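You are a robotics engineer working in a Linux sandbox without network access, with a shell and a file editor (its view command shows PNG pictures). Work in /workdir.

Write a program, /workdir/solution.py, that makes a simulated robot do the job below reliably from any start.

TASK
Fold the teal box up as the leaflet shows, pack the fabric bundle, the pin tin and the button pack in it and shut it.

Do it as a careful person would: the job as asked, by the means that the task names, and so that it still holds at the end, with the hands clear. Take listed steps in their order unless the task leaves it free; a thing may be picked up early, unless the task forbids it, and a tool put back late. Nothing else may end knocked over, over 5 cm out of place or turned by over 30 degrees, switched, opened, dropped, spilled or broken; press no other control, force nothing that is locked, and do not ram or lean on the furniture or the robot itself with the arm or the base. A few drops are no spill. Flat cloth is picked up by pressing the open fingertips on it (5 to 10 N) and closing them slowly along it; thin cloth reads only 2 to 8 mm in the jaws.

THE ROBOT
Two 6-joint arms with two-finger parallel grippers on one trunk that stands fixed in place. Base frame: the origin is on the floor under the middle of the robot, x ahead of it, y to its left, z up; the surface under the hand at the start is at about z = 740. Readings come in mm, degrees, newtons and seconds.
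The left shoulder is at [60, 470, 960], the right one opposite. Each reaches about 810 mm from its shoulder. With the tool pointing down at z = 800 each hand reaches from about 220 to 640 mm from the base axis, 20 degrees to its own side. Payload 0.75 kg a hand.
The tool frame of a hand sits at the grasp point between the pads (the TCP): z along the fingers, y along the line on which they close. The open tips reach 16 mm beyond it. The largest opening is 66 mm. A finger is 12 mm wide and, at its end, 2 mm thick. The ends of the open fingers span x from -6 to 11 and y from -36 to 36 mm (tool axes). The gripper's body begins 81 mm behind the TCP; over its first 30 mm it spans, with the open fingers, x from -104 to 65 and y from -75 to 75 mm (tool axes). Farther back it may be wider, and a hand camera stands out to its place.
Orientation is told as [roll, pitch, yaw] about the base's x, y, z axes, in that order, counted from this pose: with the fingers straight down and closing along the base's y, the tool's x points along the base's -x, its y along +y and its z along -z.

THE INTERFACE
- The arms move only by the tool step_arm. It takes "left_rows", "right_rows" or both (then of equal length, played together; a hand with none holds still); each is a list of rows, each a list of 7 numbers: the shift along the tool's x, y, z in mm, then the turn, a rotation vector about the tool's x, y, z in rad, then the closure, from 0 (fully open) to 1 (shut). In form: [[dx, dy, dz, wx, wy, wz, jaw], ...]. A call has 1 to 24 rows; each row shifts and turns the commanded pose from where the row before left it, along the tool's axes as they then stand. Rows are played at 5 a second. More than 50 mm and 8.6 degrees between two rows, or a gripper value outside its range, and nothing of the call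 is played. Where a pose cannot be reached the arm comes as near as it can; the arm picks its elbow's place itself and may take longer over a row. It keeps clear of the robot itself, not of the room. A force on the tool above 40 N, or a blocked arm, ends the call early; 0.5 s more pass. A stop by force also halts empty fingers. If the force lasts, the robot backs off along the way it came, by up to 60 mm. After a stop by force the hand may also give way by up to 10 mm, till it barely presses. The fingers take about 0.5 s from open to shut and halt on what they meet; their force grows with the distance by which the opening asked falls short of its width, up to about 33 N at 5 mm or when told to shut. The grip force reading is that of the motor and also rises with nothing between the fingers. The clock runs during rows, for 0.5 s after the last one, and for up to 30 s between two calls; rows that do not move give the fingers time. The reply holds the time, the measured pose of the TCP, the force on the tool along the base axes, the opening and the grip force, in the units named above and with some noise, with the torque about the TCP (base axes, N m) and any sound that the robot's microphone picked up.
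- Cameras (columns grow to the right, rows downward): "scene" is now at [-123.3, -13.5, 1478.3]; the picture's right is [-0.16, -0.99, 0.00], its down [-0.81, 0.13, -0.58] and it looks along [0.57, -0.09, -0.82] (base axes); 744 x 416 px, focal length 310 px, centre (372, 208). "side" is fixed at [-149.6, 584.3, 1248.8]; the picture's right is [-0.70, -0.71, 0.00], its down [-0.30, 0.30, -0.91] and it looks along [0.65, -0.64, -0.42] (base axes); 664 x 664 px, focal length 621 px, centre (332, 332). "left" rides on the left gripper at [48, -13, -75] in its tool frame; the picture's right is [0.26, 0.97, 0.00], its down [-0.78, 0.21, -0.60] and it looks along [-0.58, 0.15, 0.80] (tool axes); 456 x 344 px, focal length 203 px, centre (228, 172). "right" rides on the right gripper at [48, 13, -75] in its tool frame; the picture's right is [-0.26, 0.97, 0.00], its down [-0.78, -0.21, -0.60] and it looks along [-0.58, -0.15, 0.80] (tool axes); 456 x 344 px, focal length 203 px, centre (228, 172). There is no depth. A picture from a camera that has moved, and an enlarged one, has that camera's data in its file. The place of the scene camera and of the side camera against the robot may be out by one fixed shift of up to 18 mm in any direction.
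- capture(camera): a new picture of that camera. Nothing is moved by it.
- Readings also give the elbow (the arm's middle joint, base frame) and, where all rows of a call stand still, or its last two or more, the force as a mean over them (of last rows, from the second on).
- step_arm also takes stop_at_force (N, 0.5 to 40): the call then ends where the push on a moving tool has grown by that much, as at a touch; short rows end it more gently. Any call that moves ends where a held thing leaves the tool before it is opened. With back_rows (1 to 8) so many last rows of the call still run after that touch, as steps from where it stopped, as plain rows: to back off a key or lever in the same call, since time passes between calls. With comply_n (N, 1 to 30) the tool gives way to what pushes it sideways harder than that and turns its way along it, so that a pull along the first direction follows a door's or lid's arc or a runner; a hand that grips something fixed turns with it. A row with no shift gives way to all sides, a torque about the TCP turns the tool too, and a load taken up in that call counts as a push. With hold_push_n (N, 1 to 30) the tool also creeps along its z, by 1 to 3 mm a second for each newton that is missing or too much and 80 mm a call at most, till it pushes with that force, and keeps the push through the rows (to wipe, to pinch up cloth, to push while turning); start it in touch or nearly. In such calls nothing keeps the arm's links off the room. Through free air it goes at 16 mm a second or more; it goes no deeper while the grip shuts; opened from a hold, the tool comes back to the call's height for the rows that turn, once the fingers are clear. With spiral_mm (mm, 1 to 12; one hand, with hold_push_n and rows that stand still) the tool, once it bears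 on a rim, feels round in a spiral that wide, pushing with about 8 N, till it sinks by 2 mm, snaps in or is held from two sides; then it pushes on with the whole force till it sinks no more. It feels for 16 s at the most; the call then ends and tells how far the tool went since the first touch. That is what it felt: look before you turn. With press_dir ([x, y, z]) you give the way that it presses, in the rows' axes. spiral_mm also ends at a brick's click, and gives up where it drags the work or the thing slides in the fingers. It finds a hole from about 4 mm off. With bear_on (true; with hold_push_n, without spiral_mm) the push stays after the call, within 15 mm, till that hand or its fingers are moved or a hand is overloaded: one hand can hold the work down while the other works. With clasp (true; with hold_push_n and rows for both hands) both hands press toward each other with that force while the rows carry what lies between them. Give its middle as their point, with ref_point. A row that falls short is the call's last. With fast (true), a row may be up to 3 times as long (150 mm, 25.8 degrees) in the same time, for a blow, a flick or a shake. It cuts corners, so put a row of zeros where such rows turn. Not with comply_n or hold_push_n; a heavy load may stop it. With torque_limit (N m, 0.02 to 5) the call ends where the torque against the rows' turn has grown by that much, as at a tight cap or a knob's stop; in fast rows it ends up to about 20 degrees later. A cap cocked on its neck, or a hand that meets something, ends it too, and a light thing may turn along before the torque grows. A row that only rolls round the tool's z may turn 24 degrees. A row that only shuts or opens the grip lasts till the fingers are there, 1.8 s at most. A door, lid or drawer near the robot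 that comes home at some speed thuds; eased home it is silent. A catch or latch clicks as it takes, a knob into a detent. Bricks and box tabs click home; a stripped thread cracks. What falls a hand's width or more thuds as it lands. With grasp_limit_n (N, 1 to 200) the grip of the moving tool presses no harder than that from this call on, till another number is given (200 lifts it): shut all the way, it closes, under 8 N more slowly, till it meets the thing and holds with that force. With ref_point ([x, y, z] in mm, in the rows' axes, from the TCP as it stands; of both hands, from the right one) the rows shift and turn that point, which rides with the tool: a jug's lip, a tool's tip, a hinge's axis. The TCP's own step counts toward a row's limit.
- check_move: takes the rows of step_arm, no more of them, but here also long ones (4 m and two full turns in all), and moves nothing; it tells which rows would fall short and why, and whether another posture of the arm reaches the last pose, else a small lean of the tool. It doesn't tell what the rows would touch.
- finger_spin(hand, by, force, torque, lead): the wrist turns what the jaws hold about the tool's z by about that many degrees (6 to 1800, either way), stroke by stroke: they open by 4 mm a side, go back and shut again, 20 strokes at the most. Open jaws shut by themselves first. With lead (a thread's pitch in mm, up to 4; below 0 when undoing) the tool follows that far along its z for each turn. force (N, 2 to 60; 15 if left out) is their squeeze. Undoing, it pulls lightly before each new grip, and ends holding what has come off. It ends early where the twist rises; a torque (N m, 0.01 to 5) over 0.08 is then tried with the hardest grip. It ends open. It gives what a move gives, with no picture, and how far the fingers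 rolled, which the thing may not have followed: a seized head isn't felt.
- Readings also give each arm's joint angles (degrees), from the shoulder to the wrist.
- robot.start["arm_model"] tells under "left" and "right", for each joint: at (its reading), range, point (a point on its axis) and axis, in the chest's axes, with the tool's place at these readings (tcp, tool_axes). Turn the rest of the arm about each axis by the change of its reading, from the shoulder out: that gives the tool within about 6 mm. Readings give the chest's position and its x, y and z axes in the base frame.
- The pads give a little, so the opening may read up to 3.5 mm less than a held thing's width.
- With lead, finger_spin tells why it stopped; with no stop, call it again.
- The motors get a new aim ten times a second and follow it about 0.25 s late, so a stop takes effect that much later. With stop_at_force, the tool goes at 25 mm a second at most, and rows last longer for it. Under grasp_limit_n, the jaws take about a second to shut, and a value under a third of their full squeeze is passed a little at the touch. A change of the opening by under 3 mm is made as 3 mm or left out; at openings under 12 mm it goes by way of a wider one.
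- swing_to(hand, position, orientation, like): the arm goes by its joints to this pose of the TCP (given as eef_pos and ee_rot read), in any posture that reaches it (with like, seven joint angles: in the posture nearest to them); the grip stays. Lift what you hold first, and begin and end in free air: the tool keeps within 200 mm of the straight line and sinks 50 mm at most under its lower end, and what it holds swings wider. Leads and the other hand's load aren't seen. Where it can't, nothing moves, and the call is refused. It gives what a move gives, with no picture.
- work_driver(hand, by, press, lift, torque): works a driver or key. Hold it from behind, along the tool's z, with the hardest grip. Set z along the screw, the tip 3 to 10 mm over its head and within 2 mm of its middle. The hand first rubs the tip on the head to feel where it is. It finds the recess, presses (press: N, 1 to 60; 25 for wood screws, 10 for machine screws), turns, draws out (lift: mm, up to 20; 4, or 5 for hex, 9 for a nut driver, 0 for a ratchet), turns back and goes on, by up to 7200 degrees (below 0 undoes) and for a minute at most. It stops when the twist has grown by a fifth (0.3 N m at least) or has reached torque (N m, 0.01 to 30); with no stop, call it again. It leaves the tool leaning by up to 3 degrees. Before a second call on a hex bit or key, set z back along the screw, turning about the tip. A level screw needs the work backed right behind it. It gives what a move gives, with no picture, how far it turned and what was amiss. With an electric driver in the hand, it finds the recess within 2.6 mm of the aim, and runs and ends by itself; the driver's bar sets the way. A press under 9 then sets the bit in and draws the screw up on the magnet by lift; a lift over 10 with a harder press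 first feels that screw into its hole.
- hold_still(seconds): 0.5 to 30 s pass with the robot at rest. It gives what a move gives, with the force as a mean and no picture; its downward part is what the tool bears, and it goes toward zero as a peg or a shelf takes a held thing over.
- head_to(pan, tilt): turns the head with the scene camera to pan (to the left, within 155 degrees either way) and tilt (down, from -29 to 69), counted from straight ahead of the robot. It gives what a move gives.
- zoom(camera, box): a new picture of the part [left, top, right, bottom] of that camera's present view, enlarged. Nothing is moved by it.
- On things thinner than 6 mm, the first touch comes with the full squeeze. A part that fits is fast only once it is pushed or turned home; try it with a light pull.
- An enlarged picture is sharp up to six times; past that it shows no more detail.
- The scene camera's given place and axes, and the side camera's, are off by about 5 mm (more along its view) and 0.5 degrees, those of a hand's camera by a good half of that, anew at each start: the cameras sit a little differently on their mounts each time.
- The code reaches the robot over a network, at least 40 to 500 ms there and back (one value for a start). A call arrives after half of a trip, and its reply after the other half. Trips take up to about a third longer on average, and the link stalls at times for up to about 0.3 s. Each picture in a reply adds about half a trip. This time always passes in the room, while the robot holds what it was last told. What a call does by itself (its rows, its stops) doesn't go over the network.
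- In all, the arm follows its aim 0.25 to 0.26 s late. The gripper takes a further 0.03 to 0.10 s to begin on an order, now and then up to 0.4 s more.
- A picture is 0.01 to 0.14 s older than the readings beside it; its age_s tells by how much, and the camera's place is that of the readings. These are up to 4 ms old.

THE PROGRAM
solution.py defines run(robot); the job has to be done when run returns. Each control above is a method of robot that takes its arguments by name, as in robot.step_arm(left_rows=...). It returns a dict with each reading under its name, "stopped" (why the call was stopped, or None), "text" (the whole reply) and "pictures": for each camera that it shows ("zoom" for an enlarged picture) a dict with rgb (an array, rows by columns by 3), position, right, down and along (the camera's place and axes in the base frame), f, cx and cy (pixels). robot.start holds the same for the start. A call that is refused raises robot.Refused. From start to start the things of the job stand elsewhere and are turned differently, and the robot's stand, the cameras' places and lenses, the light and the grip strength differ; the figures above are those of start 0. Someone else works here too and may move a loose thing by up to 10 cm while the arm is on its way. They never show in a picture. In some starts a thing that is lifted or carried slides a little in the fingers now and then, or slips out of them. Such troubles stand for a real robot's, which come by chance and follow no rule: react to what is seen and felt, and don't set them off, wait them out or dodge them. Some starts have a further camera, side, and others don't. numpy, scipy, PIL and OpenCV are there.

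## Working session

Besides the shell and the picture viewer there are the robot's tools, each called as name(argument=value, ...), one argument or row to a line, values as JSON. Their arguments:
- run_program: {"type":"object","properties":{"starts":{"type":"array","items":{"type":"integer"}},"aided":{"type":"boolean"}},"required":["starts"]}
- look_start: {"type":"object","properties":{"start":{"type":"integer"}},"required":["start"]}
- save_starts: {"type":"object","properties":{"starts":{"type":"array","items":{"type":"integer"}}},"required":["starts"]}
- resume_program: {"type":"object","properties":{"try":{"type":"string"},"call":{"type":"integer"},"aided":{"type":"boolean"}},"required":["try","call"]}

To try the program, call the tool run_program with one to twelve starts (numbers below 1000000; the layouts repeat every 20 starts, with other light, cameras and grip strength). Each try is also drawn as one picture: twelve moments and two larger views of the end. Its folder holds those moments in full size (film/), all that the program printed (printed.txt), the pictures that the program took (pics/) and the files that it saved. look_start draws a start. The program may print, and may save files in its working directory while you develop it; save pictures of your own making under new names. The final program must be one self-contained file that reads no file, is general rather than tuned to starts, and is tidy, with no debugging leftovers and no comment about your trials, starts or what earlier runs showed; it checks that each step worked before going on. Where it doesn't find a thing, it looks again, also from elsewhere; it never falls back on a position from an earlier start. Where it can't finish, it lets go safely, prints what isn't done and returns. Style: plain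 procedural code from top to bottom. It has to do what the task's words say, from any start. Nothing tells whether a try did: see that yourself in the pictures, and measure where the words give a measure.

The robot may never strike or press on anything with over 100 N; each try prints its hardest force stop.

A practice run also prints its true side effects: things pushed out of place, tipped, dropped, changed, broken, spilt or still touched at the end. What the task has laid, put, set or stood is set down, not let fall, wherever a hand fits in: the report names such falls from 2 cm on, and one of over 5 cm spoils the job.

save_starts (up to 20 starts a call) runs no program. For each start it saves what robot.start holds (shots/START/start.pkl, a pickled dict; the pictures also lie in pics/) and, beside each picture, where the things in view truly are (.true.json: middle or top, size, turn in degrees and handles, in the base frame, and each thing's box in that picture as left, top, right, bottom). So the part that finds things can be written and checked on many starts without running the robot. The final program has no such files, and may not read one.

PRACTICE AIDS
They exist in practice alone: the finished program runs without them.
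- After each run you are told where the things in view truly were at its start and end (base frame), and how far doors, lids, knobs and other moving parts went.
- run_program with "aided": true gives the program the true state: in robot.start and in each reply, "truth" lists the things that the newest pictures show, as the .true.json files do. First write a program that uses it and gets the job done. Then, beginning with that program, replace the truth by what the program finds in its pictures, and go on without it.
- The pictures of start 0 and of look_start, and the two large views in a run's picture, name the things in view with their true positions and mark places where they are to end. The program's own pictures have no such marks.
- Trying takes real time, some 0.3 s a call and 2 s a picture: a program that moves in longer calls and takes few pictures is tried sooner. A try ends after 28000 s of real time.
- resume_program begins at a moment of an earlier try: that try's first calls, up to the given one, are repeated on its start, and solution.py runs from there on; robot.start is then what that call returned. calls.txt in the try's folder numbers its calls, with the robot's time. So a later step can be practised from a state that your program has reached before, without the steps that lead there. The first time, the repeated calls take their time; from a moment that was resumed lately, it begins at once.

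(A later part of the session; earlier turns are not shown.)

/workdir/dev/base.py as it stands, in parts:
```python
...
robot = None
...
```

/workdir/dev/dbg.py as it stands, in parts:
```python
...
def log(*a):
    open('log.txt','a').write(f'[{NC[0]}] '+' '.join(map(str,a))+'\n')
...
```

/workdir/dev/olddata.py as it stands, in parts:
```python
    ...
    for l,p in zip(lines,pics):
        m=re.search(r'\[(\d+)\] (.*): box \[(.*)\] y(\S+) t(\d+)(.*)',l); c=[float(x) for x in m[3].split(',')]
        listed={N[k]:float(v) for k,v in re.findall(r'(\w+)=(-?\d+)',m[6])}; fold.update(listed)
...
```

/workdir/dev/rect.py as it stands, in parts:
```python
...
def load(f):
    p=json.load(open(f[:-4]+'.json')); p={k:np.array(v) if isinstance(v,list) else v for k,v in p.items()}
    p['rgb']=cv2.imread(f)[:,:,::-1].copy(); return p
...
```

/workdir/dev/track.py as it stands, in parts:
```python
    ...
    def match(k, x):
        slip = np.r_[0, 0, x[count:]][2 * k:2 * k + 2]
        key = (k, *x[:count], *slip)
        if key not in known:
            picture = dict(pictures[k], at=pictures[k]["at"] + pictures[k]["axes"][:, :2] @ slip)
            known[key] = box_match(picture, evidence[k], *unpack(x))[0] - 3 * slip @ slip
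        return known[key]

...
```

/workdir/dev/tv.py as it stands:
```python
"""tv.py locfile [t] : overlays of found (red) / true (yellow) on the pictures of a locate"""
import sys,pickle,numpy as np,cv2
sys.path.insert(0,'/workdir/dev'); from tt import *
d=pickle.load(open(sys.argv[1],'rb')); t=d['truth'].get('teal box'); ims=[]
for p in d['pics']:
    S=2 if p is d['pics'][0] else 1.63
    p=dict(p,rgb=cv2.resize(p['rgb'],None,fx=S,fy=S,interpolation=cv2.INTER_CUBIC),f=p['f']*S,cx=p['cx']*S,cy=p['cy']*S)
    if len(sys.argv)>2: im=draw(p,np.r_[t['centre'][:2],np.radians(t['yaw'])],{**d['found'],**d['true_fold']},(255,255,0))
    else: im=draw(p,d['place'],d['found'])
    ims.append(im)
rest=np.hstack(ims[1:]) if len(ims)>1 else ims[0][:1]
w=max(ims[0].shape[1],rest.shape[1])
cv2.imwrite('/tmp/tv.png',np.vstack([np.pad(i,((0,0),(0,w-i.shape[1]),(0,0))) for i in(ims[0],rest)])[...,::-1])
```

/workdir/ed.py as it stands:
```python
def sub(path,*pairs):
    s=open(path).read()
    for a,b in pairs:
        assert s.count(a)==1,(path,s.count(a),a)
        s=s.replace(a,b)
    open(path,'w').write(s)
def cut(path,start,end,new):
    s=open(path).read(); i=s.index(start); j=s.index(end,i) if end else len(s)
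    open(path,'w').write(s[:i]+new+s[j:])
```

```bash
cd /workdir; cat > lg.py <<'EOF'
import sys,re,glob
# lg.py run start from [to] : compact log
r,s=sys.argv[1:3]; a=int(sys.argv[3]) if len(sys.argv)>3 else 0; b=int(sys.argv[4]) if len(sys.argv)>4 else 9999
for l in open(glob.glob(f'runs/{r}_start{s}/log.txt')[0]):
    m=re.match(r'\[(\d+)\]',l)
    if not m or not a<=int(m[1])<=b: continue
    l=re.sub(r' (RFE|LFE)=(89|90|91)\b','',l); l=re.sub(r' \w+=-?\d+/nan','',l) if '-n' in sys.argv else l.replace('/nan','')
    l=re.sub(r'\[ +','[',l); l=re.sub(r' +',' ',l).replace(': the force on the tool passed its limit at','').replace(' (the readings','').replace('stopped in ','')
    print(l.strip()[:215])
EOF
python3 lg.py 054 2 205; echo; python3 lg.py 054 7 255; echo;  python3 lg.py 054 13 270
```

```text
[205] front up: box [400, -27, 741] y-164 t0 RS=88 LS=74 LFE=86 RBE=83 LBE=84 FW=80 WT=7 IW=6 | l p=[26 -68 106] e=[1 -3 -3] F=[4 -11 2] w=64.7 | r p=[81 33 28] e=[-1 3 0] F=[4 -1 23] w=2.3
[211] raise_front: at [402 -26] y196 err [2.2 1. 0.3] t0 ag 0.96 FW=42/44 WT=6/1 IW=-0/1 RS=88/88 LS=74/74 ;
[220] wall up: box [404, -33, 741] y-163 t0 RS=89 LS=74 RBE=83 LBE=84 FW=90 WT=4 IW=3 | l p=[-71 -79 56] e=[6 1 -2] F=[11 -16 2] w=64.5 | r p=[80 39 27] e=[-3 8 -1] F=[0 -5 14] w=2.3
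[222] side in: box [404, -33, 744] y-163 t2 RS=91 LS=90 RBE=83 LBE=84 FW=90 WT=6 IW=3 | l p=[-58 -78 63] e=[1 4 2] F=[-18 10 -2] w=52.3 | r p=[79 39 27] e=[-3 9 -1] F=[0 -3 18] w=2.1
[224] top over: box [406, -36, 741] y-163 t0 RS=90 LS=92 RFE=92 RBE=83 LBE=84 FW=91 WT=54 IW=8 | l p=[-61 -62 49] e=[-2 -5 2] F=[6 -20 9] w=52.3 | r p=[79 41 27] e=[-4 11 -1] F=[-3 -4 20] w=2.3
[225] roll_over: at [407 -36] y197 err [1. -0. 0.1] t0 ag 0.96 WT=42/54 IW=23/8 ;
[227] rolled: box [409, -41, 741] y-165 t0 RS=88 LS=88 RBE=83 LBE=84 FW=88 WT=80 IW=8 | l p=[-42 -85 51] e=[1 2 5] F=[-7 12 1] w=57.5 | r p=[81 32 27] e=[-3 14 -1] F=[-4 0 18] w=2.6
[229] floor: box [409, -40, 741] y-165 t0 RS=90 LS=90 RBE=83 LBE=84 FW=89 WT=96 IW=64 | l p=[-42 -71 7] e=[2 1 1] F=[8 -14 5] w=33.8 | r p=[80 32 26] e=[-4 14 -2] F=[-5 -1 16] w=2.6
[230] stopped: row 4 (left hand): the held thing left the tool; the commanded pose is now the
[234] squeezed: box [406, -37, 743] y-163 t1 RS=88 LS=88 RBE=83 LBE=84 FW=90 WT=70 IW=110 | l p=[-43 -82 6] e=[1 1 0] F=[-9 21 0] w=8.6 | r p=[82 31 26] e=[-3 13 -2] F=[6 5 22] w=2.1
[239] press_tabs_home: at [408 -37] y198 err [2. 0.5 0.5] t1 ag 0.97 FW=92/90 WT=66/71 IW=103/110 RS=88/88 LS=89/88 ;
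[249] press 10: box [407, -35, 743] y-163 t1 RS=88 LS=88 RBE=83 LBE=84 FW=90 WT=72 IW=108 | l p=[-45 -85 6] e=[-1 -1 0] F=[-5 10 0] w=8.6 | r p=[61 -81 57] e=[-1 1 3] F=[-7 -8 19] w=1.6
[251] press 18: box [407, -35, 742] y-163 t1 RS=89 LS=89 RBE=83 LBE=84 FW=90 WT=75 IW=105 | l p=[-45 -85 6] e=[-1 -1 0] F=[-5 9 1] w=8.6 | r p=[62 -80 57] e=[0 2 3] F=[-9 -7 24] w=0.8
[253] press 25: box [406, -35, 742] y-163 t1 RS=89 LS=89 RBE=83 LBE=84 FW=90 WT=80 IW=101 | l p=[-44 -85 6] e=[-1 -1 0] F=[-5 10 0] w=8.6 | r p=[62 -80 57] e=[0 3 3] F=[-16 -15 31] w=0.0
[254] stopped: row 3 (right hand) 42 N (the reading
[255] MISHAP row 3 (right hand) 42 N (the : box [406, -36, 742] y-163 t1 RS=89 LS=89 RBE=83 LBE=84 FW=90 WT=81 IW=99 | l p=[-44 -84 6] e=[0 0 0] F=[5 -8 0] w=8.6 | r p=[64 -80 56] e=[0 0 0] F=[0 -1 2] w=0.0
[266] repeat_until: at [406 -35] y198 err [3.7 0.5 -0.1] t0 ag 0.96 FW=92/90 WT=69/81 IW=115 BW=-4/-0 L=4/0 LF=0/0 RS=87 RFE=94 RBE=84/83 RW=1/0 LS=92/90 LBE=83 LW=1/1 ;
[286] wall up: box [404, -36, 741] y-161 t0 RS=89 LS=89 RBE=83 LBE=84 FW=90 WT=81 IW=98 | l p=[-70 -78 57] e=[8 2 -1] F=[10 -13 3] w=63.7 | r p=[81 34 27] e=[0 4 -1] F=[9 -3 21] w=2.1
[288] side in: box [404, -36, 743] y-161 t1 RS=90 LS=92 RBE=83 LBE=84 FW=90 WT=81 IW=98 | l p=[-55 -76 67] e=[3 6 7] F=[-15 14 -4] w=52.5 | r p=[81 35 27] e=[-1 5 -1] F=[10 -3 22] w=2.1
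[290] top over: box [404, -36, 741] y-160 t0 RS=90 LS=92 RBE=83 LBE=84 FW=90 WT=81 IW=98 | l p=[-57 -61 45] e=[2 -4 -2] F=[5 -16 6] w=52.3 | r p=[81 35 27] e=[-1 5 -1] F=[10 -2 23] w=2.1
[291] roll_over: at [405 -36] y200 err [1.2 0.5 0.3] t0 ag 0.96 WT=22/81 IW=115/98 ;
[293] rolled: box [404, -37, 744] y-160 t2 RS=90 LS=92 RBE=83 LBE=84 FW=90 WT=81 IW=98 | l p=[-43 -88 47] e=[0 -1 1] F=[-7 13 -5] w=55.9 | r p=[82 32 27] e=[0 6 -1] F=[3 -2 24] w=2.1
[295] floor: box [404, -37, 741] y-160 t0 RS=89 LS=92 RBE=83 LBE=84 FW=90 WT=81 IW=98 | l p=[-43 -76 4] e=[1 -4 -2] F=[7 -19 5] w=32.5 | r p=[82 32 27] e=[0 7 -1] F=[2 -3 21] w=2.1
[299] squeezed: box [404, -37, 742] y-160 t0 RS=89 LS=92 RBE=83 LBE=84 FW=90 WT=81 IW=99 | l p=[-44 -82 8] e=[0 2 2] F=[0 6 0] w=8.8 | r p=[83 33 27] e=[1 7 -1] F=[3 -2 24] w=2.1
[304] press_tabs_home: at [407 -36] y200 err [2.7 -0. 0.3] t0 ag 0.97 FW=90/90 WT=75/81 IW=102/99 RS=89/89 LS=93/92 ;
[314] press 10: box [404, -35, 742] y-160 t0 RS=89 LS=92 RBE=83 LBE=84 FW=90 WT=81 IW=99 | l p=[-44 -84 8] e=[-1 0 2] F=[-2 8 0] w=8.8 | r p=[61 -83 57] e=[-1 -1 3] F=[-1 0 15] w=0.8
[316] press 18: box [404, -36, 742] y-160 t0 RS=89 LS=92 RBE=83 LBE=84 FW=90 WT=82 IW=98 | l p=[-43 -84 8] e=[0 1 2] F=[-1 8 0] w=8.8 | r p=[62 -82 57] e=[0 0 3] F=[-4 -4 20] w=0.0
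[318] press 25: box [403, -37, 742] y-160 t1 RS=89 LS=92 RBE=83 LBE=84 FW=90 WT=86 IW=94 | l p=[-42 -83 8] e=[1 1 2] F=[-2 8 0] w=8.8 | r p=[63 -82 57] e=[1 1 3] F=[-11 -9 24] w=0.0
[319] stopped: row 3 (right hand) 40 N (the reading
[320] MISHAP row 3 (right hand) 40 N (the : box [403, -37, 742] y-160 t1 RS=89 LS=92 RBE=83 LBE=84 FW=90 WT=90 IW=91 | l p=[-41 -83 9] e=[0 0 0] F=[3 -8 0] w=8.8 | r p=[64 -82 56] e=[0 0 0] F=[-1 -1 3] w=0.0
[331] repeat_until: at [402 -37] y201 err [2.7 0.5 0.3] t0 ag 0.96 FW=91/89 WT=75/89 IW=102 BW=-4/-0 L=4/0 LF=-1/0 RS=89 RBE=84/83 RW=2/0 LS=94/90 LBE=84 LW=3/1 ;
[345] wall up: box [402, -37, 741] y-158 t0 RS=89 LS=92 RBE=83 LBE=84 FW=89 WT=89 IW=90 | l p=[-73 -80 56] e=[4 0 -1] F=[9 -12 2] w=63.7 | r p=[80 33 26] e=[-1 3 -2] F=[1 -7 24] w=2.1
[347] side in: box [402, -37, 744] y-158 t2 RS=91 LS=92 RBE=83 LBE=84 FW=90 WT=89 IW=90 | l p=[-57 -77 68] e=[1 5 7] F=[-14 12 -4] w=51.7 | r p=[79 33 26] e=[-2 4 -2] F=[3 -7 26] w=2.1
[349] top over: box [401, -37, 741] y-157 t0 RS=91 LS=92 RBE=83 LBE=84 FW=90 WT=89 IW=90 | l p=[-59 -61 45] e=[0 -3 -3] F=[3 -15 6] w=51.5 | r p=[79 34 26] e=[-2 5 -2] F=[2 -6 26] w=2.1
[350] roll_over: at [403 -38] y203 err [2.3 -0.5 0.1] t0 ag 0.97 WT=85/89 IW=102/90 ;
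[352] rolled: box [401, -38, 744] y-157 t1 RS=91 LS=92 RBE=83 LBE=84 FW=90 WT=89 IW=90 | l p=[-44 -88 46] e=[-1 -1 0] F=[-3 8 -6] w=55.9 | r p=[82 31 26] e=[-1 5 -2] F=[-1 -4 25] w=2.1
[354] floor: box [401, -38, 741] y-157 t0 RS=90 LS=92 RBE=83 LBE=84 FW=90 WT=89 IW=90 | l p=[-44 -75 4] e=[0 -2 -2] F=[5 -20 5] w=32.5 | r p=[82 31 26] e=[-1 6 -2] F=[-2 -6 23] w=2.1
[358] squeezed: box [402, -39, 742] y-157 t0 RS=89 LS=92 RBE=83 LBE=84 FW=90 WT=89 IW=91 | l p=[-44 -81 8] e=[0 2 2] F=[-5 17 0] w=8.3 | r p=[82 32 26] e=[-1 6 -2] F=[-1 -3 24] w=2.1
[363] press_tabs_home: at [405 -38] y203 err [2.7 -0. -0.1] t0 ag 0.97 FW=90/90 WT=75/89 IW=101/91 RS=89/89 LS=92/92 ;
[372] press 10: box [402, -38, 742] y-157 t0 RS=89 LS=92 RBE=83 LBE=84 FW=90 WT=89 IW=91 | l p=[-43 -84 8] e=[0 1 2] F=[-1 7 0] w=8.3 | r p=[61 -83 57] e=[-1 -1 3] F=[-5 -4 14] w=1.6
[374] press 18: box [402, -38, 742] y-157 t0 RS=89 LS=92 RBE=83 LBE=84 FW=90 WT=89 IW=91 | l p=[-43 -84 8] e=[0 1 2] F=[-2 8 -1] w=8.3 | r p=[61 -83 56] e=[-1 0 2] F=[-10 -8 22] w=0.5
[376] press 25: box [402, -38, 742] y-157 t0 RS=89 LS=92 RBE=83 LBE=84 FW=90 WT=90 IW=91 | l p=[-42 -83 8] e=[1 1 2] F=[0 7 1] w=8.6 | r p=[63 -82 56] e=[1 0 2] F=[-11 -8 28] w=0.0
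[377] stopped: row 3 (right hand) 40 N (the reading
[378] MISHAP row 3 (right hand) 40 N (the : box [402, -39, 742] y-157 t0 RS=89 LS=92 RBE=83 LBE=84 FW=90 WT=90 IW=90 | l p=[-41 -83 8] e=[0 0 0] F=[3 -7 0] w=8.6 | r p=[63 -82 56] e=[0 0 0] F=[-1 -1 2] w=0.0
[389] repeat_until: at [401 -39] y204 err [3.7 0.5 -0.3] t0 ag 0.96 FW=91/89 WT=75/90 IW=79 BW=-4/-0 L=4/0 LF=-1/0 RS=88 RBE=84/83 RW=2/0 LS=93/90 LBE=84 LW=2/1 ;
[389] FAILED Trouble("the front wall isn't latched")
[390] failed: box [397, -39, 742] y-156 t0 RBE=83 FW=89 WT=90 |

[259] press 10: box [408, -38, 743] y-161 t1 RS=88 LS=88 RBE=83 LBE=84 FW=90 WT=72 IW=109 | l p=[-44 -84 8] e=[0 0 2] F=[-3 7 1] w=8.5 | r p=[59 -83 58] e=[-3 0 4] F=[-2 -2 17] w=0.5
[261] press 18: box [408, -39, 743] y-161 t1 RS=89 LS=89 RBE=83 LBE=84 FW=90 WT=74 IW=106 | l p=[-44 -84 8] e=[1 0 2] F=[-2 8 0] w=8.5 | r p=[60 -82 58] e=[-2 1 4] F=[-4 -5 22] w=0.0
[263] press 25: box [407, -39, 743] y-161 t1 RS=89 LS=89 RBE=83 LBE=84 FW=90 WT=78 IW=102 | l p=[-43 -84 8] e=[1 1 2] F=[-2 7 0] w=8.5 | r p=[61 -81 57] e=[-1 1 3] F=[-10 -10 28] w=0.0
[264] heard: click, click
[265] press 31: box [407, -40, 743] y-161 t1 RS=89 LS=89 RBE=83 LBE=84 FW=90 WT=81 IW=99 | l p=[-42 -83 8] e=[2 1 2] F=[-1 9 0] w=8.5 | r p=[63 -80 57] e=[1 2 3] F=[-12 -11 33] w=0.0
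[273] press_tabs_home: at [410 -38] y199 err [1.9 0.5 -0.1] t0 ag 0.96 FW=92 WT=80/82 IW=97 RS=89 LS=91 ;
[292] tilted: box [399, 20, 768] y-178 t17 RS=89 LS=89 RBE=83 LBE=84 FW=90 WT=82 IW=98 BW=-2 | l p=[0 -89 15] e=[0 -1 0] F=[8 -9 2] w=8.5
[296] down: box [399, 16, 745] y-178 t2 RS=89 LS=89 FW=90 WT=82 IW=98 L=14 LF=2 | l p=[-1 -85 15] e=[-1 -2 1] F=[6 -11 11] w=8.5 | r p=[0 293 73] e=[0 -2 1] F=[-11 0 -8] w=60.0
[299] hooked: box [399, 16, 744] y-178 t2 RS=89 LS=89 FW=90 WT=82 IW=98 L=15 LF=3 | l p=[-1 -85 14] e=[-1 -2 0] F=[7 -12 11] w=8.5 | r p=[0 254 164] e=[0 -1 1] F=[2 1 -8] w=60.0
[306] lift_lid: at [402 17] y182 err [2.6 1. 0.2] t0 ag 0.96 BW=10 L=1/1 LF=6/1 ;
[317] stopped: row 3 (right hand) 61 N (the reading
[318] MISHAP row 3 (right hand) 61 N (the : box [398, 20, 741] y-178 t0 RS=89 LS=89 RBE=83 LBE=84 FW=90 WT=82 IW=98 BW=11 | l p=[0 33 7] e=[0 0 0] F=[2 -3 5] w=65.8
[329] repeat_until: at [401 20] y182 err [2.6 0.5 -0. ] t0 ag 0.97 FW=89/90 WT=80/82 IW=97/98 BW=8 L=4/1 LF=3/1 RS=89/90 RBE=83 RW=2/0 LS=90/90 LBE=85 LW=1/1 ;
[336] stopped: row 4 (right hand) 40 N (the reading
[337] MISHAP row 4 (right hand) 40 N (the : box [398, 21, 741] y-178 t0 RS=89 LS=89 RBE=83 LBE=84 FW=90 WT=82 IW=98 BW=11 | l p=[2 35 7] e=[0 0 0] F=[2 -5 4] w=65.8 | r p=[-5 347 55] e=[0 0 0] F=[-1 -1 0] w=54.0
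[348] repeat_until: at [401 22] y182 err [2.6 0.5 -0. ] t0 ag 0.97 FW=89/90 WT=86/82 IW=97/98 BW=7 L=5/1 LF=3/1 RS=89/90 RBE=82 RW=2/0 LS=91/90 LBE=84 LW=2/1 ;
[354] stopped: row 4 (right hand) 40 N (the reading
[355] MISHAP row 4 (right hand) 40 N (the : box [397, 24, 741] y-178 t0 RS=89 LS=89 RBE=83 LBE=84 FW=90 WT=82 IW=98 BW=11 | l p=[-1 33 7] e=[0 0 0] F=[2 -4 5] w=65.8 | r p=[-7 346 55] e=[0 0 0] F=[-3 -2 0] w=54.0
[366] repeat_until: at [400 24] y182 err [2.6 -0.5 -0. ] t0 ag 0.97 FW=89/90 WT=80/82 IW=115/98 BW=7 L=5/1 LF=2/1 RS=89 RFE=88/90 RBE=84 RW=1/0 LS=91 LFE=88/90 LBE=85 LW=1/1 ;
[366] FAILED Trouble("the back wall can't be raised")
[367] failed: box [397, 24, 741] y-178 t0 FW=90 WT=82 IW=98 |

[272] press 10: box [404, -36, 742] y-168 t0 RS=88 LS=88 RBE=87 LBE=81 FW=89 WT=76 IW=94 | l p=[-47 -78 11] e=[-1 2 5] F=[-3 7 -3] w=16.7 | r p=[62 -83 57] e=[0 -1 3] F=[-5 -7 16] w=0.0
[274] press 18: box [404, -36, 742] y-168 t0 RS=88 LS=88 RBE=87 LBE=81 FW=90 WT=74 IW=96 | l p=[-47 -77 11] e=[-1 2 5] F=[-3 7 -2] w=16.7 | r p=[63 -83 57] e=[1 0 3] F=[-8 -10 23] w=0.0
[276] press 25: box [404, -36, 742] y-168 t0 RS=88 LS=88 RBE=87 LBE=81 FW=90 WT=73 IW=98 | l p=[-46 -77 11] e=[0 2 5] F=[-3 7 -3] w=16.7 | r p=[64 -81 57] e=[2 1 3] F=[-14 -16 28] w=0.0
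[277] stopped: row 3 (right hand) 42 N (the reading
[278] MISHAP row 3 (right hand) 42 N (the : box [403, -37, 742] y-168 t0 RS=88 LS=88 RBE=87 LBE=81 FW=90 WT=74 IW=97 | l p=[-46 -77 11] e=[0 0 0] F=[9 -14 -1] w=16.3 | r p=[63 -80 58] e=[0 0 0] F=[1 2 2] w=1.0
[289] repeat_until: at [399 -37] y192 err [0.2 -0.4 -0.2] t0 ag 0.95 FW=91/52 WT=76/52 IW=149/57 BW=0/-0 L=0/0 LF=-1/-0 RS=86 RFE=95 RBE=85/87 RW=2/0 LS=80 LFE=95 LBE=79 LW=-1/1 ;
[308] wall up: box [398, -40, 741] y-168 t0 RS=90 LS=80 RFE=87 LFE=84 RBE=87 LBE=81 FW=52 WT=52 IW=57 | l p=[-74 -73 61] e=[4 7 3] F=[15 -16 3] w=63.9 | r p=[82 33 26] e=[1 5 -2] F=[2 -5 18] w=2.0
[310] side in: box [398, -40, 743] y-168 t1 RS=91 LS=92 RFE=88 RBE=87 LBE=81 FW=52 WT=52 IW=57 | l p=[-55 -76 67] e=[3 5 6] F=[-19 15 -4] w=53.0 | r p=[81 33 26] e=[1 5 -2] F=[2 -3 18] w=2.0
[312] top over: box [399, -40, 741] y-167 t0 RS=90 LS=92 RFE=88 RBE=87 LBE=81 FW=53 WT=58 IW=62 | l p=[-57 -56 47] e=[1 1 0] F=[13 -17 4] w=52.7 | r p=[81 33 26] e=[1 5 -2] F=[1 -3 17] w=2.0
[313] roll_over: at [399 -39] y193 err [0.2 0.6 -0.4] t0 ag 0.96 WT=75/58 IW=149/62 ; FW=53
[315] rolled: box [397, -39, 741] y-167 t0 RS=89 LS=88 RFE=87 LFE=93 RBE=87 LBE=81 FW=60 WT=55 IW=62 | l p=[-46 -88 51] e=[-3 0 4] F=[-10 13 -2] w=56.1 | r p=[83 30 26] e=[3 6 -2] F=[0 -1 18] w=2.0
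[316] stopped: row 13 (left hand) 40 N (the reading
[317] MISHAP row 13 (left hand) 40 N (the : box [398, -42, 742] y-168 t0 RS=89 LS=86 LFE=92 RBE=87 LBE=81 FW=89 WT=54 IW=80 | l p=[-49 -67 34] e=[0 0 0] F=[3 -7 3] w=35.4 | r p=[83 31 26] e=[0 0 0] F=[3 2 1] w=2.0
[329] repeat_until: at [403 -50] y192 err [1.4 -0.9 -0.4] t0 ag 0.96 FW=86/52 WT=75/52 IW=149/57 BW=-2/-0 L=3/0 LF=-4/-0 RS=85 RBE=87/87 RW=-0/0 LS=82 LBE=81 LW=-1/1 ;
[340] wall up: box [402, -50, 741] y-167 t0 RS=90 LS=80 RFE=87 LFE=84 RBE=87 LBE=81 FW=52 WT=52 IW=57 | l p=[-74 -74 63] e=[4 6 5] F=[15 -17 2] w=64.9 | r p=[81 35 27] e=[0 4 -1] F=[1 -6 19] w=2.0
[342] side in: box [402, -50, 744] y-167 t2 RS=92 LS=92 RFE=88 RBE=87 LBE=81 FW=52 WT=52 IW=57 | l p=[-54 -77 66] e=[4 5 6] F=[-15 12 -4] w=52.0 | r p=[81 35 26] e=[-1 5 -2] F=[1 -4 21] w=2.0
[344] top over: box [403, -51, 741] y-167 t0 RS=90 LS=92 RFE=88 RBE=87 LBE=81 FW=54 WT=58 IW=62 | l p=[-57 -56 48] e=[1 1 0] F=[3 -9 4] w=51.7 | r p=[80 35 26] e=[-1 5 -2] F=[2 -4 19] w=2.0
[345] roll_over: at [403 -52] y193 err [0.4 -0.9 0.4] t0 ag 0.95 WT=75/58 IW=150/62 ; FW=54
[347] rolled: box [400, -50, 741] y-165 t0 RS=89 LS=89 RFE=87 LFE=92 RBE=87 LBE=81 FW=60 WT=55 IW=62 | l p=[-44 -88 50] e=[-1 -1 4] F=[-11 15 -2] w=56.1 | r p=[83 31 26] e=[1 5 -2] F=[-4 -3 22] w=2.0
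[349] floor: box [400, -50, 741] y-165 t0 RS=89 LS=88 RBE=87 LBE=81 FW=88 WT=74 IW=80 | l p=[-48 -74 10] e=[-4 -1 4] F=[10 -21 6] w=32.6 | r p=[83 31 26] e=[1 6 -2] F=[-4 -3 24] w=2.0
[353] squeezed: box [400, -51, 742] y-165 t0 RS=89 LS=88 RBE=87 LBE=81 FW=90 WT=71 IW=109 | l p=[-45 -84 9] e=[-1 -1 3] F=[3 -5 0] w=8.8 | r p=[84 32 26] e=[2 6 -2] F=[-4 -2 23] w=2.0
[358] press_tabs_home: at [402 -51] y194 err [2.6 -1.4 -0.6] t0 ag 0.96 FW=91/90 WT=75/71 IW=110/109 RS=88/89 LS=90/88 ;
[368] press 10: box [399, -50, 742] y-166 t1 RS=89 LS=89 RBE=87 LBE=81 FW=90 WT=75 IW=106 | l p=[-48 -84 9] e=[-1 -2 3] F=[-1 2 1] w=8.8 | r p=[62 -83 57] e=[0 0 3] F=[-5 -7 12] w=0.0
[369] heard: click, click
[370] press 18: box [399, -50, 742] y-165 t1 RS=89 LS=89 RBE=87 LBE=81 FW=90 WT=80 IW=100 | l p=[-47 -83 9] e=[0 -2 3] F=[-1 2 0] w=8.8 | r p=[63 -82 56] e=[1 0 2] F=[-12 -17 21] w=0.0
[378] press_tabs_home: at [400 -52] y195 err [2. -1.4 -0.2] t0 ag 0.96 FW=90 WT=80/80 IW=99 RS=90 LS=90 ;
[392] tilted: box [398, 22, 769] y-179 t17 RS=89 LS=89 RBE=87 LBE=81 FW=90 WT=81 IW=100 BW=-2 | l p=[0 -88 15] e=[0 0 0] F=[3 -5 2] w=8.5
[396] down: box [397, 19, 744] y-178 t2 RS=89 LS=89 FW=90 WT=81 IW=100 L=14 LF=2 | l p=[0 -86 13] e=[0 -3 -1] F=[9 -11 13] w=8.5 | r p=[0 294 72] e=[0 -1 -1] F=[-9 0 -8] w=59.8
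[399] hooked: box [397, 19, 745] y-178 t2 RS=89 LS=89 FW=90 WT=81 IW=100 L=28 LF=3 | l p=[0 -86 13] e=[0 -3 -1] F=[8 -10 12] w=8.5 | r p=[0 256 162] e=[0 1 -1] F=[1 1 -8] w=59.8
[406] lift_lid: at [399 18] y182 err [2. -1. -0.4] t0 ag 0.97 BW=6 L=10/9 LF=2/1 ;
[420] back up: box [398, 20, 741] y-178 t0 RS=89 LS=89 RBE=89 LBE=89 FW=90 WT=80 IW=99 BW=85 L=19 | l p=[2 33 6] e=[2 -2 2] F=[-2 7 26] w=64.3 | r p=[-3 53 201] e=[-3 1 2] F=[11 20 -7] w=2.0
[427] raise_back: at [400 18] y181 err [1.8 -2. -1.2] t0 ag 0.91 BW=41/37 L=10/11 LF=-3 ;
[438] roll_wing: at [400 18] y180 err [1.8 -3.5 -1.8] t0 ag 0.88 BW=44/37 L=4/8 LF=-5 RW=60 ;
[440] roll_wing: at [399 18] y181 err [1.4 -3.5 -1.4] t0 ag 0.86 FW=89/90 WT=52/80 IW=64/99 BW=48/37 L=-2/8 LF=-5 RS=91/89/90 RBE=89/87 RW=61 LS=88/89/90 LBE=87/84 LW=-3 ;
[442] roll_wing: at [399 16] y180 err [1.1 -4.5 -1.5] t0 ag 0.86 FW=89/90 WT=51/80 IW=67/99 BW=50/37 L=-4/8 LF=-5 RS=91/89/90 RBE=90/87 RW=62 LS=90/89/90 LBE=88/84 LW=-3 ;
[443] MISHAP the box doesn't look as it should: box [398, 21, 741] y-178 t0 RS=89 LS=89 RBE=87 LBE=84 FW=90 WT=80 IW=99 BW=37 L=8 | l p=[1 32 6] e=[1 -3 2] F=[-2 4 27] w=64.3
[450] repeat_until: at [398 18] y182 err [0.5 -3. -0.4] t0 ag 0.90 FW=88/90 WT=47/80 IW=76/99 BW=41 L=6/8 LF=-2/1 RS=91/90 RBE=89 RW=66/65 LS=88/90 LBE=86 LW=-0/1 ;
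[459] stopped: row 18 (right hand): the held thing left the tool; the commanded pose is now th
[461] swept: box [398, 24, 741] y-178 t0 RS=89 LS=89 RBE=87 LBE=84 FW=90 WT=80 IW=99 BW=35 L=11 RW=154 | l p=[1 34 6] e=[1 -1 2] F=[-9 19 24] w=63.6 | r p=[44 200 125] e=[0 1 -2] F=[-3 -2 -6] w=20.4
[467] sweep_wing: at [398 20] y181 err [-0.3 -3.5 -0.6] t0 ag 0.88 BW=40/34 L=6/10 LF=-5 RW=90 ; IW=99 WT=80
[469] sweep_wing: at [398 20] y181 err [0.5 -4.5 -0.8] t0 ag 0.87 FW=89/90 WT=53/80 IW=76/99 BW=41/34 L=6/10 LF=-3 RS=91/89/90 RBE=90/87 RW=89 LS=91/89/90 LBE=87/84 LW=-2 ;
[471] sweep_wing: at [399 21] y181 err [0.9 -4. -0.8] t0 ag 0.87 FW=89/90 WT=51/80 IW=75/99 BW=39/34 L=7/10 LF=-5 RS=90/89/90 RBE=90/87 RW=88 LS=91/89/90 LBE=86/84 LW=1 ;
[472] MISHAP the box doesn't look as it should: box [398, 25, 741] y-178 t0 RS=89 LS=89 RBE=87 LBE=84 FW=90 WT=80 IW=99 BW=34 L=10 | l p=[1 33 6] e=[1 -2 2] F=[-8 16 28] w=64.3
[479] repeat_until: at [398 21] y181 err [1.5 -4. -0.6] t0 ag 0.90 FW=87/90 WT=44/80 IW=98/99 BW=38 L=9/10 LF=-3/1 RS=90/90 RBE=90 RW=91/91 LS=89/90 LBE=87 LW=1/1 ;
[501] roll_wing: at [398 23] y181 err [0.8 -3. -1. ] t0 ag 0.89 BW=38/36 L=9/8 LF=-4 LW=68 ; WT=80
[510] swept: box [397, 27, 741] y-178 t0 RS=89 LS=89 RBE=87 LBE=84 FW=90 WT=80 IW=99 BW=36 L=10 LW=154 | l p=[2 35 6] e=[3 -2 1] F=[2 3 27] w=64.6 | r p=[-44 200 124] e=[0 -2 -1] F=[-9 -5 0] w=22.8
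[516] sweep_wing: at [398 24] y181 err [0.8 -3.5 -1. ] t0 ag 0.88 BW=36/34 L=10/9 LF=-4 LW=90 ; WT=80
[522] flap: box [397, 27, 741] y-178 t0 RS=89 LS=89 RBE=87 LBE=83 FW=90 IW=99 BW=31 L=14 LF=116 RW=91 LW=88 | l p=[2 35 6] e=[3 -3 2] F=[2 3 30] w=64.6 | r p=[-1 216 152] e=[-1 0 -2] F=[3 9 3] w=3.1
[529] fold_flap: at [398 24] y181 err [0.8 -3.5 -1. ] t0 ag 0.92 BW=38/33 L=6/11 LF=68 ; WT=80
[534] prepare_lid: at [398 24] y181 err [0.8 -3. -1. ] t0 ag 0.94 BW=38 L=7/11 ; WT=80
[545] cradled: box [398, 28, 741] y-178 t0 RBE=90 LBE=90 FW=90 WT=80 IW=99 BW=90 L=62 LF=68 RW=91 | l p=[1 -91 43] e=[1 0 -1] F=[-9 2 -1] w=0.0 | r p=[0 64 56] e=[0 -1 -1] F=[1 4 -5] w=63.2
[551] flap in: box [397, 31, 741] y-178 t0 RBE=90 LBE=90 FW=90 WT=80 IW=99 BW=90 L=60 LF=114 RW=91 | l p=[3 -66 95] e=[3 3 0] F=[7 -8 4] w=0.0 | r p=[1 61 58] e=[1 -5 1] F=[1 4 -3] w=63.6
[553] lowered: box [397, 34, 741] y-178 t0 RBE=90 LBE=90 FW=90 WT=80 IW=99 BW=90 L=73 LF=120 RW=91 | l p=[3 -71 59] e=[3 5 1] F=[-3 1 3] w=0.0 | r p=[2 55 53] e=[2 -6 2] F=[8 11 6] w=63.6
[557] pressed: box [398, 35, 741] y-178 t0 RBE=91 LBE=91 FW=90 WT=80 IW=99 BW=89 L=92 LF=88 LW=88 | l p=[-1 -59 53] e=[-1 -1 -1] F=[-3 2 5] w=0.0 | r p=[1 58 47] e=[1 -2 -3] F=[6 8 2] w=63.6
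[563] shut_lid: at [398 32] y181 err [1.3 -3.5 -0.6] t0 ag 0.92 BW=90 L=91/92 ; WT=80
```

```bash
cd /workdir && python3 lg.py 054 13 240 271; echo; python3 lg.py 054 4 235 300 | cut -c1-180; grep -n -E "^ *(25[2-5]) " runs/054_start2/calls.txt | cut -c1-400; python3 dev/tv.py runs/054_start13/loc467.pkl
```

```text
[242] raise_front: at [404 -22] y195 err [0.7 -0.4 0.6] t0 ag 0.95 FW=50/47 WT=-2/1 IW=-3/1 RS=90/88 LS=70/70 ;
[247] wall up: box [402, -31, 741] y-165 t0 RS=89 LS=70 RBE=87 LBE=81 FW=90 WT=4 IW=3 | l p=[-77 -74 61] e=[1 6 3] F=[11 -14 3] w=66.0 | r p=[84 41 26] e=[2 10 -2] F=[0 -3 9] w=2.0
[249] side in: box [402, -31, 743] y-165 t1 RS=91 LS=90 RBE=87 LBE=81 FW=90 WT=4 IW=3 | l p=[-55 -76 64] e=[4 5 3] F=[-11 8 -4] w=52.4 | r p=[84 41 26] e=[2 11 -2] F=[1 -2 9] w=2.0
[251] top over: box [408, -38, 741] y-168 t0 RS=90 LS=90 RFE=102 LFE=102 RBE=87 LBE=81 FW=91 WT=30 IW=8 | l p=[-63 -59 51] e=[-4 -2 3] F=[11 -23 10] w=53.0 | r p=[82 45 26] e=[0 15 -2] F=[-5 -2 12] w=2.4
[252] roll_over: at [409 -39] y192 err [0.7 -1.4 0.4] t0 ag 0.95 WT=35/31 IW=6/8 ; LFE=102 RFE=102
[254] rolled: box [411, -47, 741] y-172 t0 RS=89 LS=87 LFE=92 RBE=87 LBE=81 FW=90 WT=66 IW=8 | l p=[-42 -82 55] e=[1 5 9] F=[-9 15 2] w=56.4 | r p=[83 32 26] e=[1 16 -2] F=[-6 2 9] w=3.7
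[256] floor: box [405, -41, 741] y-170 t0 RS=90 LS=90 RBE=87 LBE=81 FW=90 WT=97 IW=54 | l p=[-46 -68 10] e=[-2 5 4] F=[9 -16 5] w=30.9 | r p=[85 29 25] e=[3 14 -3] F=[-5 0 8] w=3.1
[260] squeezed: box [402, -38, 741] y-168 t0 RS=90 LS=89 RBE=87 LBE=81 FW=89 WT=84 IW=82 | l p=[-41 -78 10] e=[3 5 4] F=[-10 20 -2] w=20.7 | r p=[87 28 26] e=[5 12 -2] F=[-2 0 7] w=2.7
[265] press_tabs_home: at [405 -36] y192 err [1.7 -0.9 -0.2] t0 ag 0.96 FW=91/89 WT=78/81 IW=103/85 RS=89/90 LS=90/89 ;

[236] side in: box [407, -33, 744] y-163 t1 RS=91 LS=90 RBE=85 LBE=84 FW=90 WT=6 IW=4 | l p=[-59 -76 62] e=[-1 5 2] F=[-15 10 -4] w=53.3 | r p=[80 39 26] e=[-2 8 -2] F=[3 -2 18] w=
[238] top over: box [409, -35, 741] y-163 t0 RS=90 LS=92 RBE=85 LBE=84 FW=91 WT=53 IW=10 | l p=[-61 -57 52] e=[-3 0 4] F=[4 -17 7] w=53.3 | r p=[79 40 26] e=[-3 9 -2] F=[1 -2 20] w
[239] roll_over: at [407 -35] y197 err [-1.6 -0.5 -0. ] t0 ag 0.96 WT=37/53 IW=28/10 ;
[241] rolled: box [411, -37, 741] y-164 t0 RS=88 LS=88 RBE=85 LBE=84 FW=86 WT=86 IW=8 | l p=[-43 -85 50] e=[0 2 4] F=[-8 13 1] w=55.1 | r p=[81 31 25] e=[-3 11 -3] F=[-7 -2 18] w=2
[243] floor: box [409, -37, 741] y-163 t0 RS=90 LS=90 RBE=85 LBE=84 FW=89 WT=95 IW=58 | l p=[-45 -69 8] e=[-1 3 2] F=[8 -16 5] w=33.1 | r p=[82 31 25] e=[-2 11 -3] F=[-3 1 16] w=2.
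[247] squeezed: box [406, -36, 742] y-162 t0 RS=89 LS=89 RBE=85 LBE=84 FW=89 WT=76 IW=94 | l p=[-41 -79 8] e=[3 4 2] F=[-2 7 -3] w=17.6 | r p=[84 31 25] e=[0 11 -3] F=[-2 0 15] w=2
[252] press_tabs_home: at [406 -35] y197 err [-0.1 -1. -0.6] t0 ag 0.96 FW=91/89 WT=72/75 IW=103/96 RS=89/89 LS=89/88 ;
[261] heard: click, click
[262] press 10: box [408, -34, 742] y-164 t0 RS=89 LS=89 RBE=85 LBE=84 FW=90 WT=80 IW=100 | l p=[-48 -83 7] e=[-2 0 1] F=[-4 9 -4] w=8.6 | r p=[63 -84 56] e=[1 -2 2] F=[-9 -8 16] w
[270] press_tabs_home: at [408 -34] y196 err [-0.2 -0.5 -0. ] t0 ag 0.96 FW=91/90 WT=81/80 IW=99 RS=89 LS=90 ;
[283] tilted: box [398, 21, 767] y-178 t17 RS=89 LS=89 RBE=85 LBE=84 FW=90 WT=80 IW=100 BW=-2 | l p=[0 -89 14] e=[0 -1 0] F=[-9 10 -1] w=8.6
[287] down: box [399, 18, 745] y-178 t2 RS=89 LS=89 FW=90 WT=80 IW=100 L=14 LF=2 | l p=[0 -86 14] e=[0 -3 0] F=[6 -11 14] w=8.6 | r p=[2 292 71] e=[2 -3 -2] F=[-8 0 -8] w=59.8
[290] hooked: box [399, 17, 745] y-178 t2 RS=89 LS=89 FW=90 WT=80 IW=100 L=13 LF=2 | l p=[0 -86 14] e=[0 -2 0] F=[6 -10 13] w=8.6 | r p=[0 255 160] e=[0 0 -2] F=[1 1 -8] w=59.8
[297] lift_lid: at [399 18] y182 err [0. 0.5 -0.2] t0 ag 0.96 BW=10 L=0/-1 LF=1/1 ;
252:252 527.0 s step_arm
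253:253 527.2 s zoom
254:254 528.7 s step_arm
255:255 529.0 s zoom
```

View /tmp/tv.png

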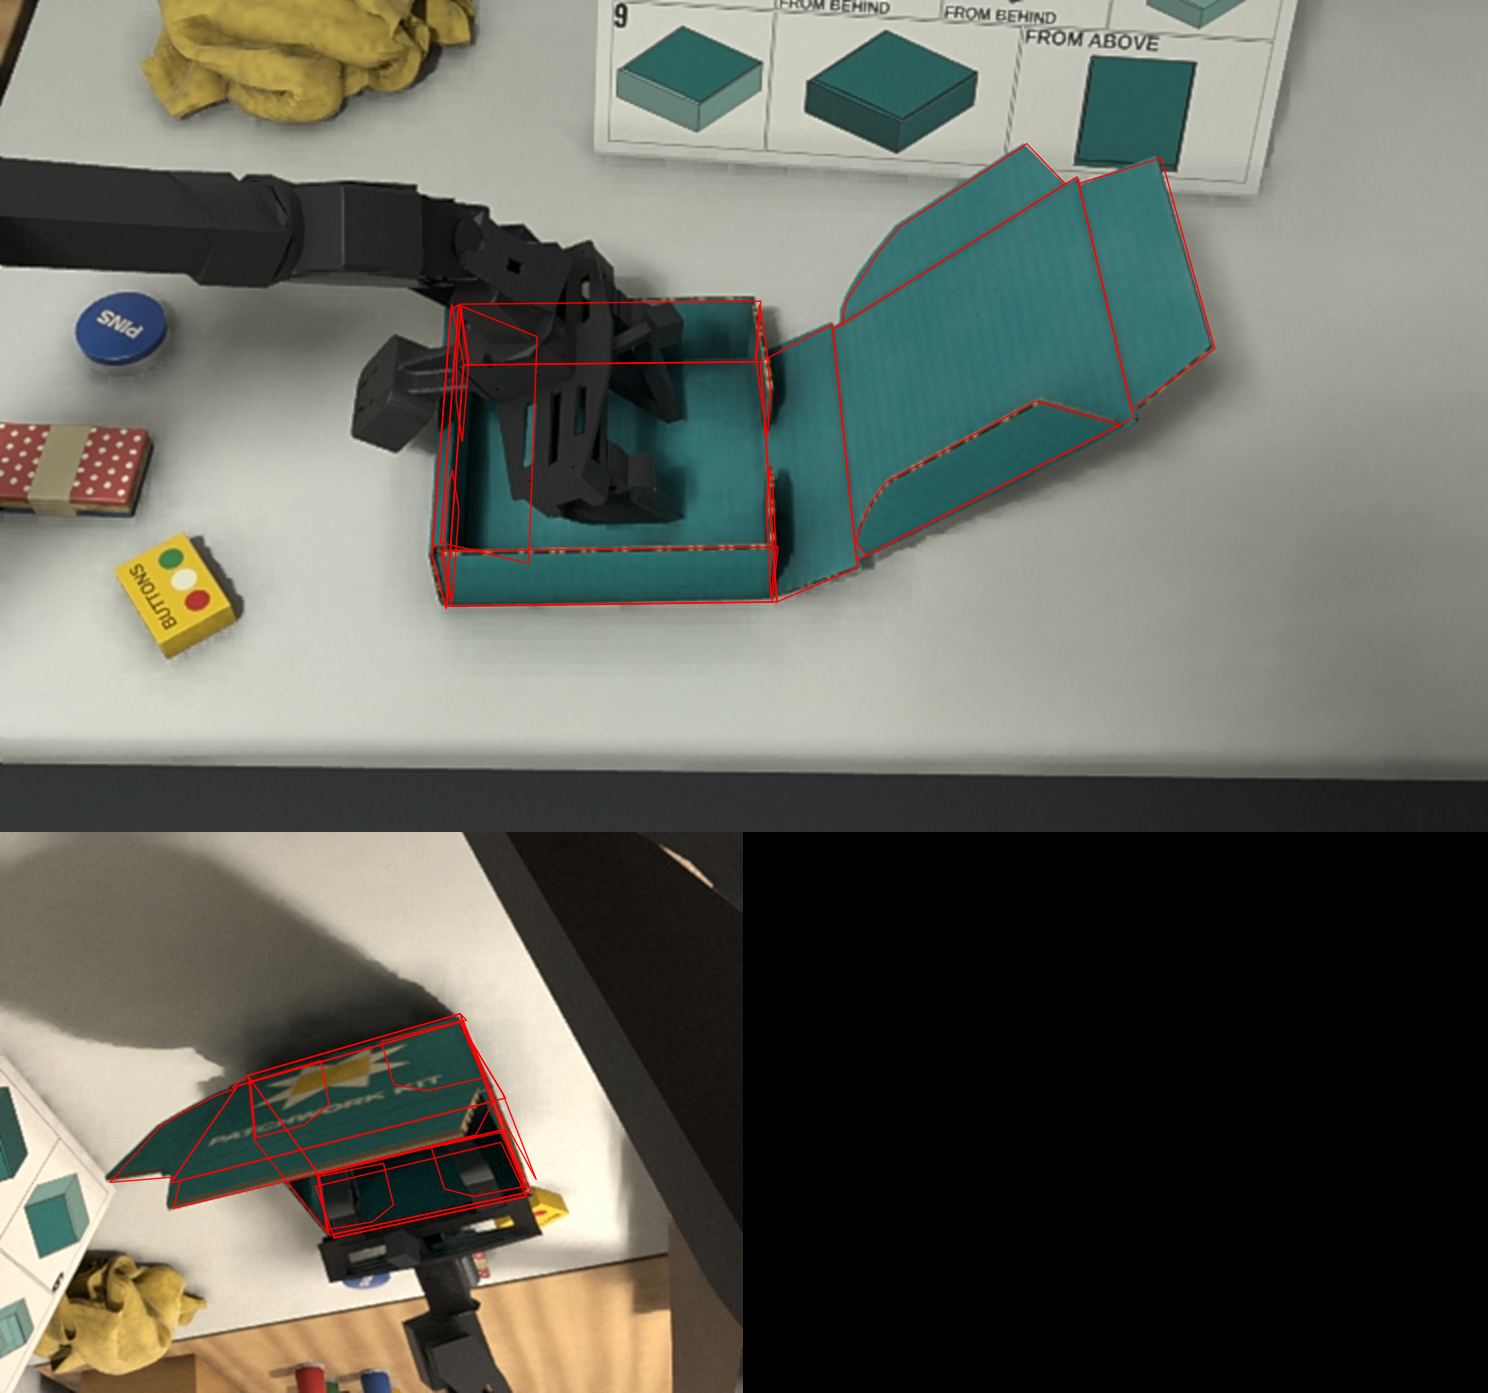

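```bash
cd /workdir && python3 - <<'EOF'
import pickle,glob
d=pickle.load(open('runs/054_start13/loc479.pkl','rb'))
import numpy as np
t=d['truth']['teal box']; print(t); c=np.array(t['centre'],float); a=np.radians(t['yaw']); B=np.array([[np.cos(a),-np.sin(a),0],[np.sin(a),np.cos(a),0],[0,0,1]])
for k,v in d['truth'].items():
    if 'pivot' in v: print(k,v['now'],(B.T@(np.array(v['pivot'])-c)).round(1),(B.T@(np.array(v['centre'])-c)).round(1))
d['true_fold'].update(back=34.3); d['found'].update({'top':80,'inner':99,'near side':89,'far side':89})
pickle.dump(d,open('/tmp/l.pkl','wb'))
EOF
python3 dev/tv.py /tmp/l.pkl t; python3 -c "
import cv2; i=cv2.imread('/tmp/tv.png'); cv2.imwrite('/tmp/tv.png',i[100:650,380:1300])"
```

```text
{'name': 'teal box', 'centre': [397.0, 25.0, 741.0], 'size': [163.0, 173.0, 3.0], 'yaw': -178.0, 'tilt': 0, 'foot_top_z': [740.0, 743.0]}
teal box lid flap 1.1 [ -2.5 244.2 144. ] [ -2.  259.2 159. ]
teal box lid 10.2 [ -1.5 129.1  29. ] [ -1.5 186.2  87. ]
teal box wall top 80.4 [ -0.  -87.1  52. ] [  0.1 -83.1  52. ]
teal box right lid wing 91.2 [ 75.6 187.5  87. ] [ 75.2 175.5 103. ]
teal box front wall 89.5 [ -0.  -87.1   1. ] [ -0.  -87.1  26. ]
teal box right front ear 89.6 [ 82.2 -82.9  27. ] [ 53.1 -82.9  27. ]
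teal box inner wall 98.7 [  0.2 -80.1  53. ] [  0.2 -80.1  27. ]
teal box left front ear 89.9 [-82.  -84.2  27. ] [-52.9 -83.2  27. ]
teal box left lid wing 1.2 [-78.6 185.9  87. ] [-98.5 188.6  89. ]
```

View /tmp/tv.png

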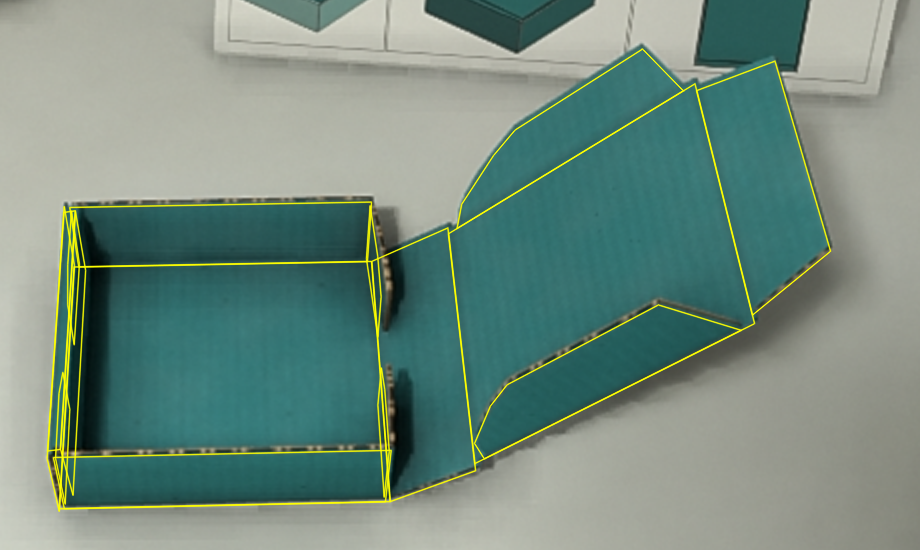

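```bash
cd /workdir && cat > solution.py <<'EOF'
def run(robot):
    print([k for k in robot.start], robot.start.get('heard'))
    print(robot.start['text'][-700:])
    r = robot.hold_still(seconds=1)
    print(r.get('heard'))
EOF
```

```text
(no output)
```

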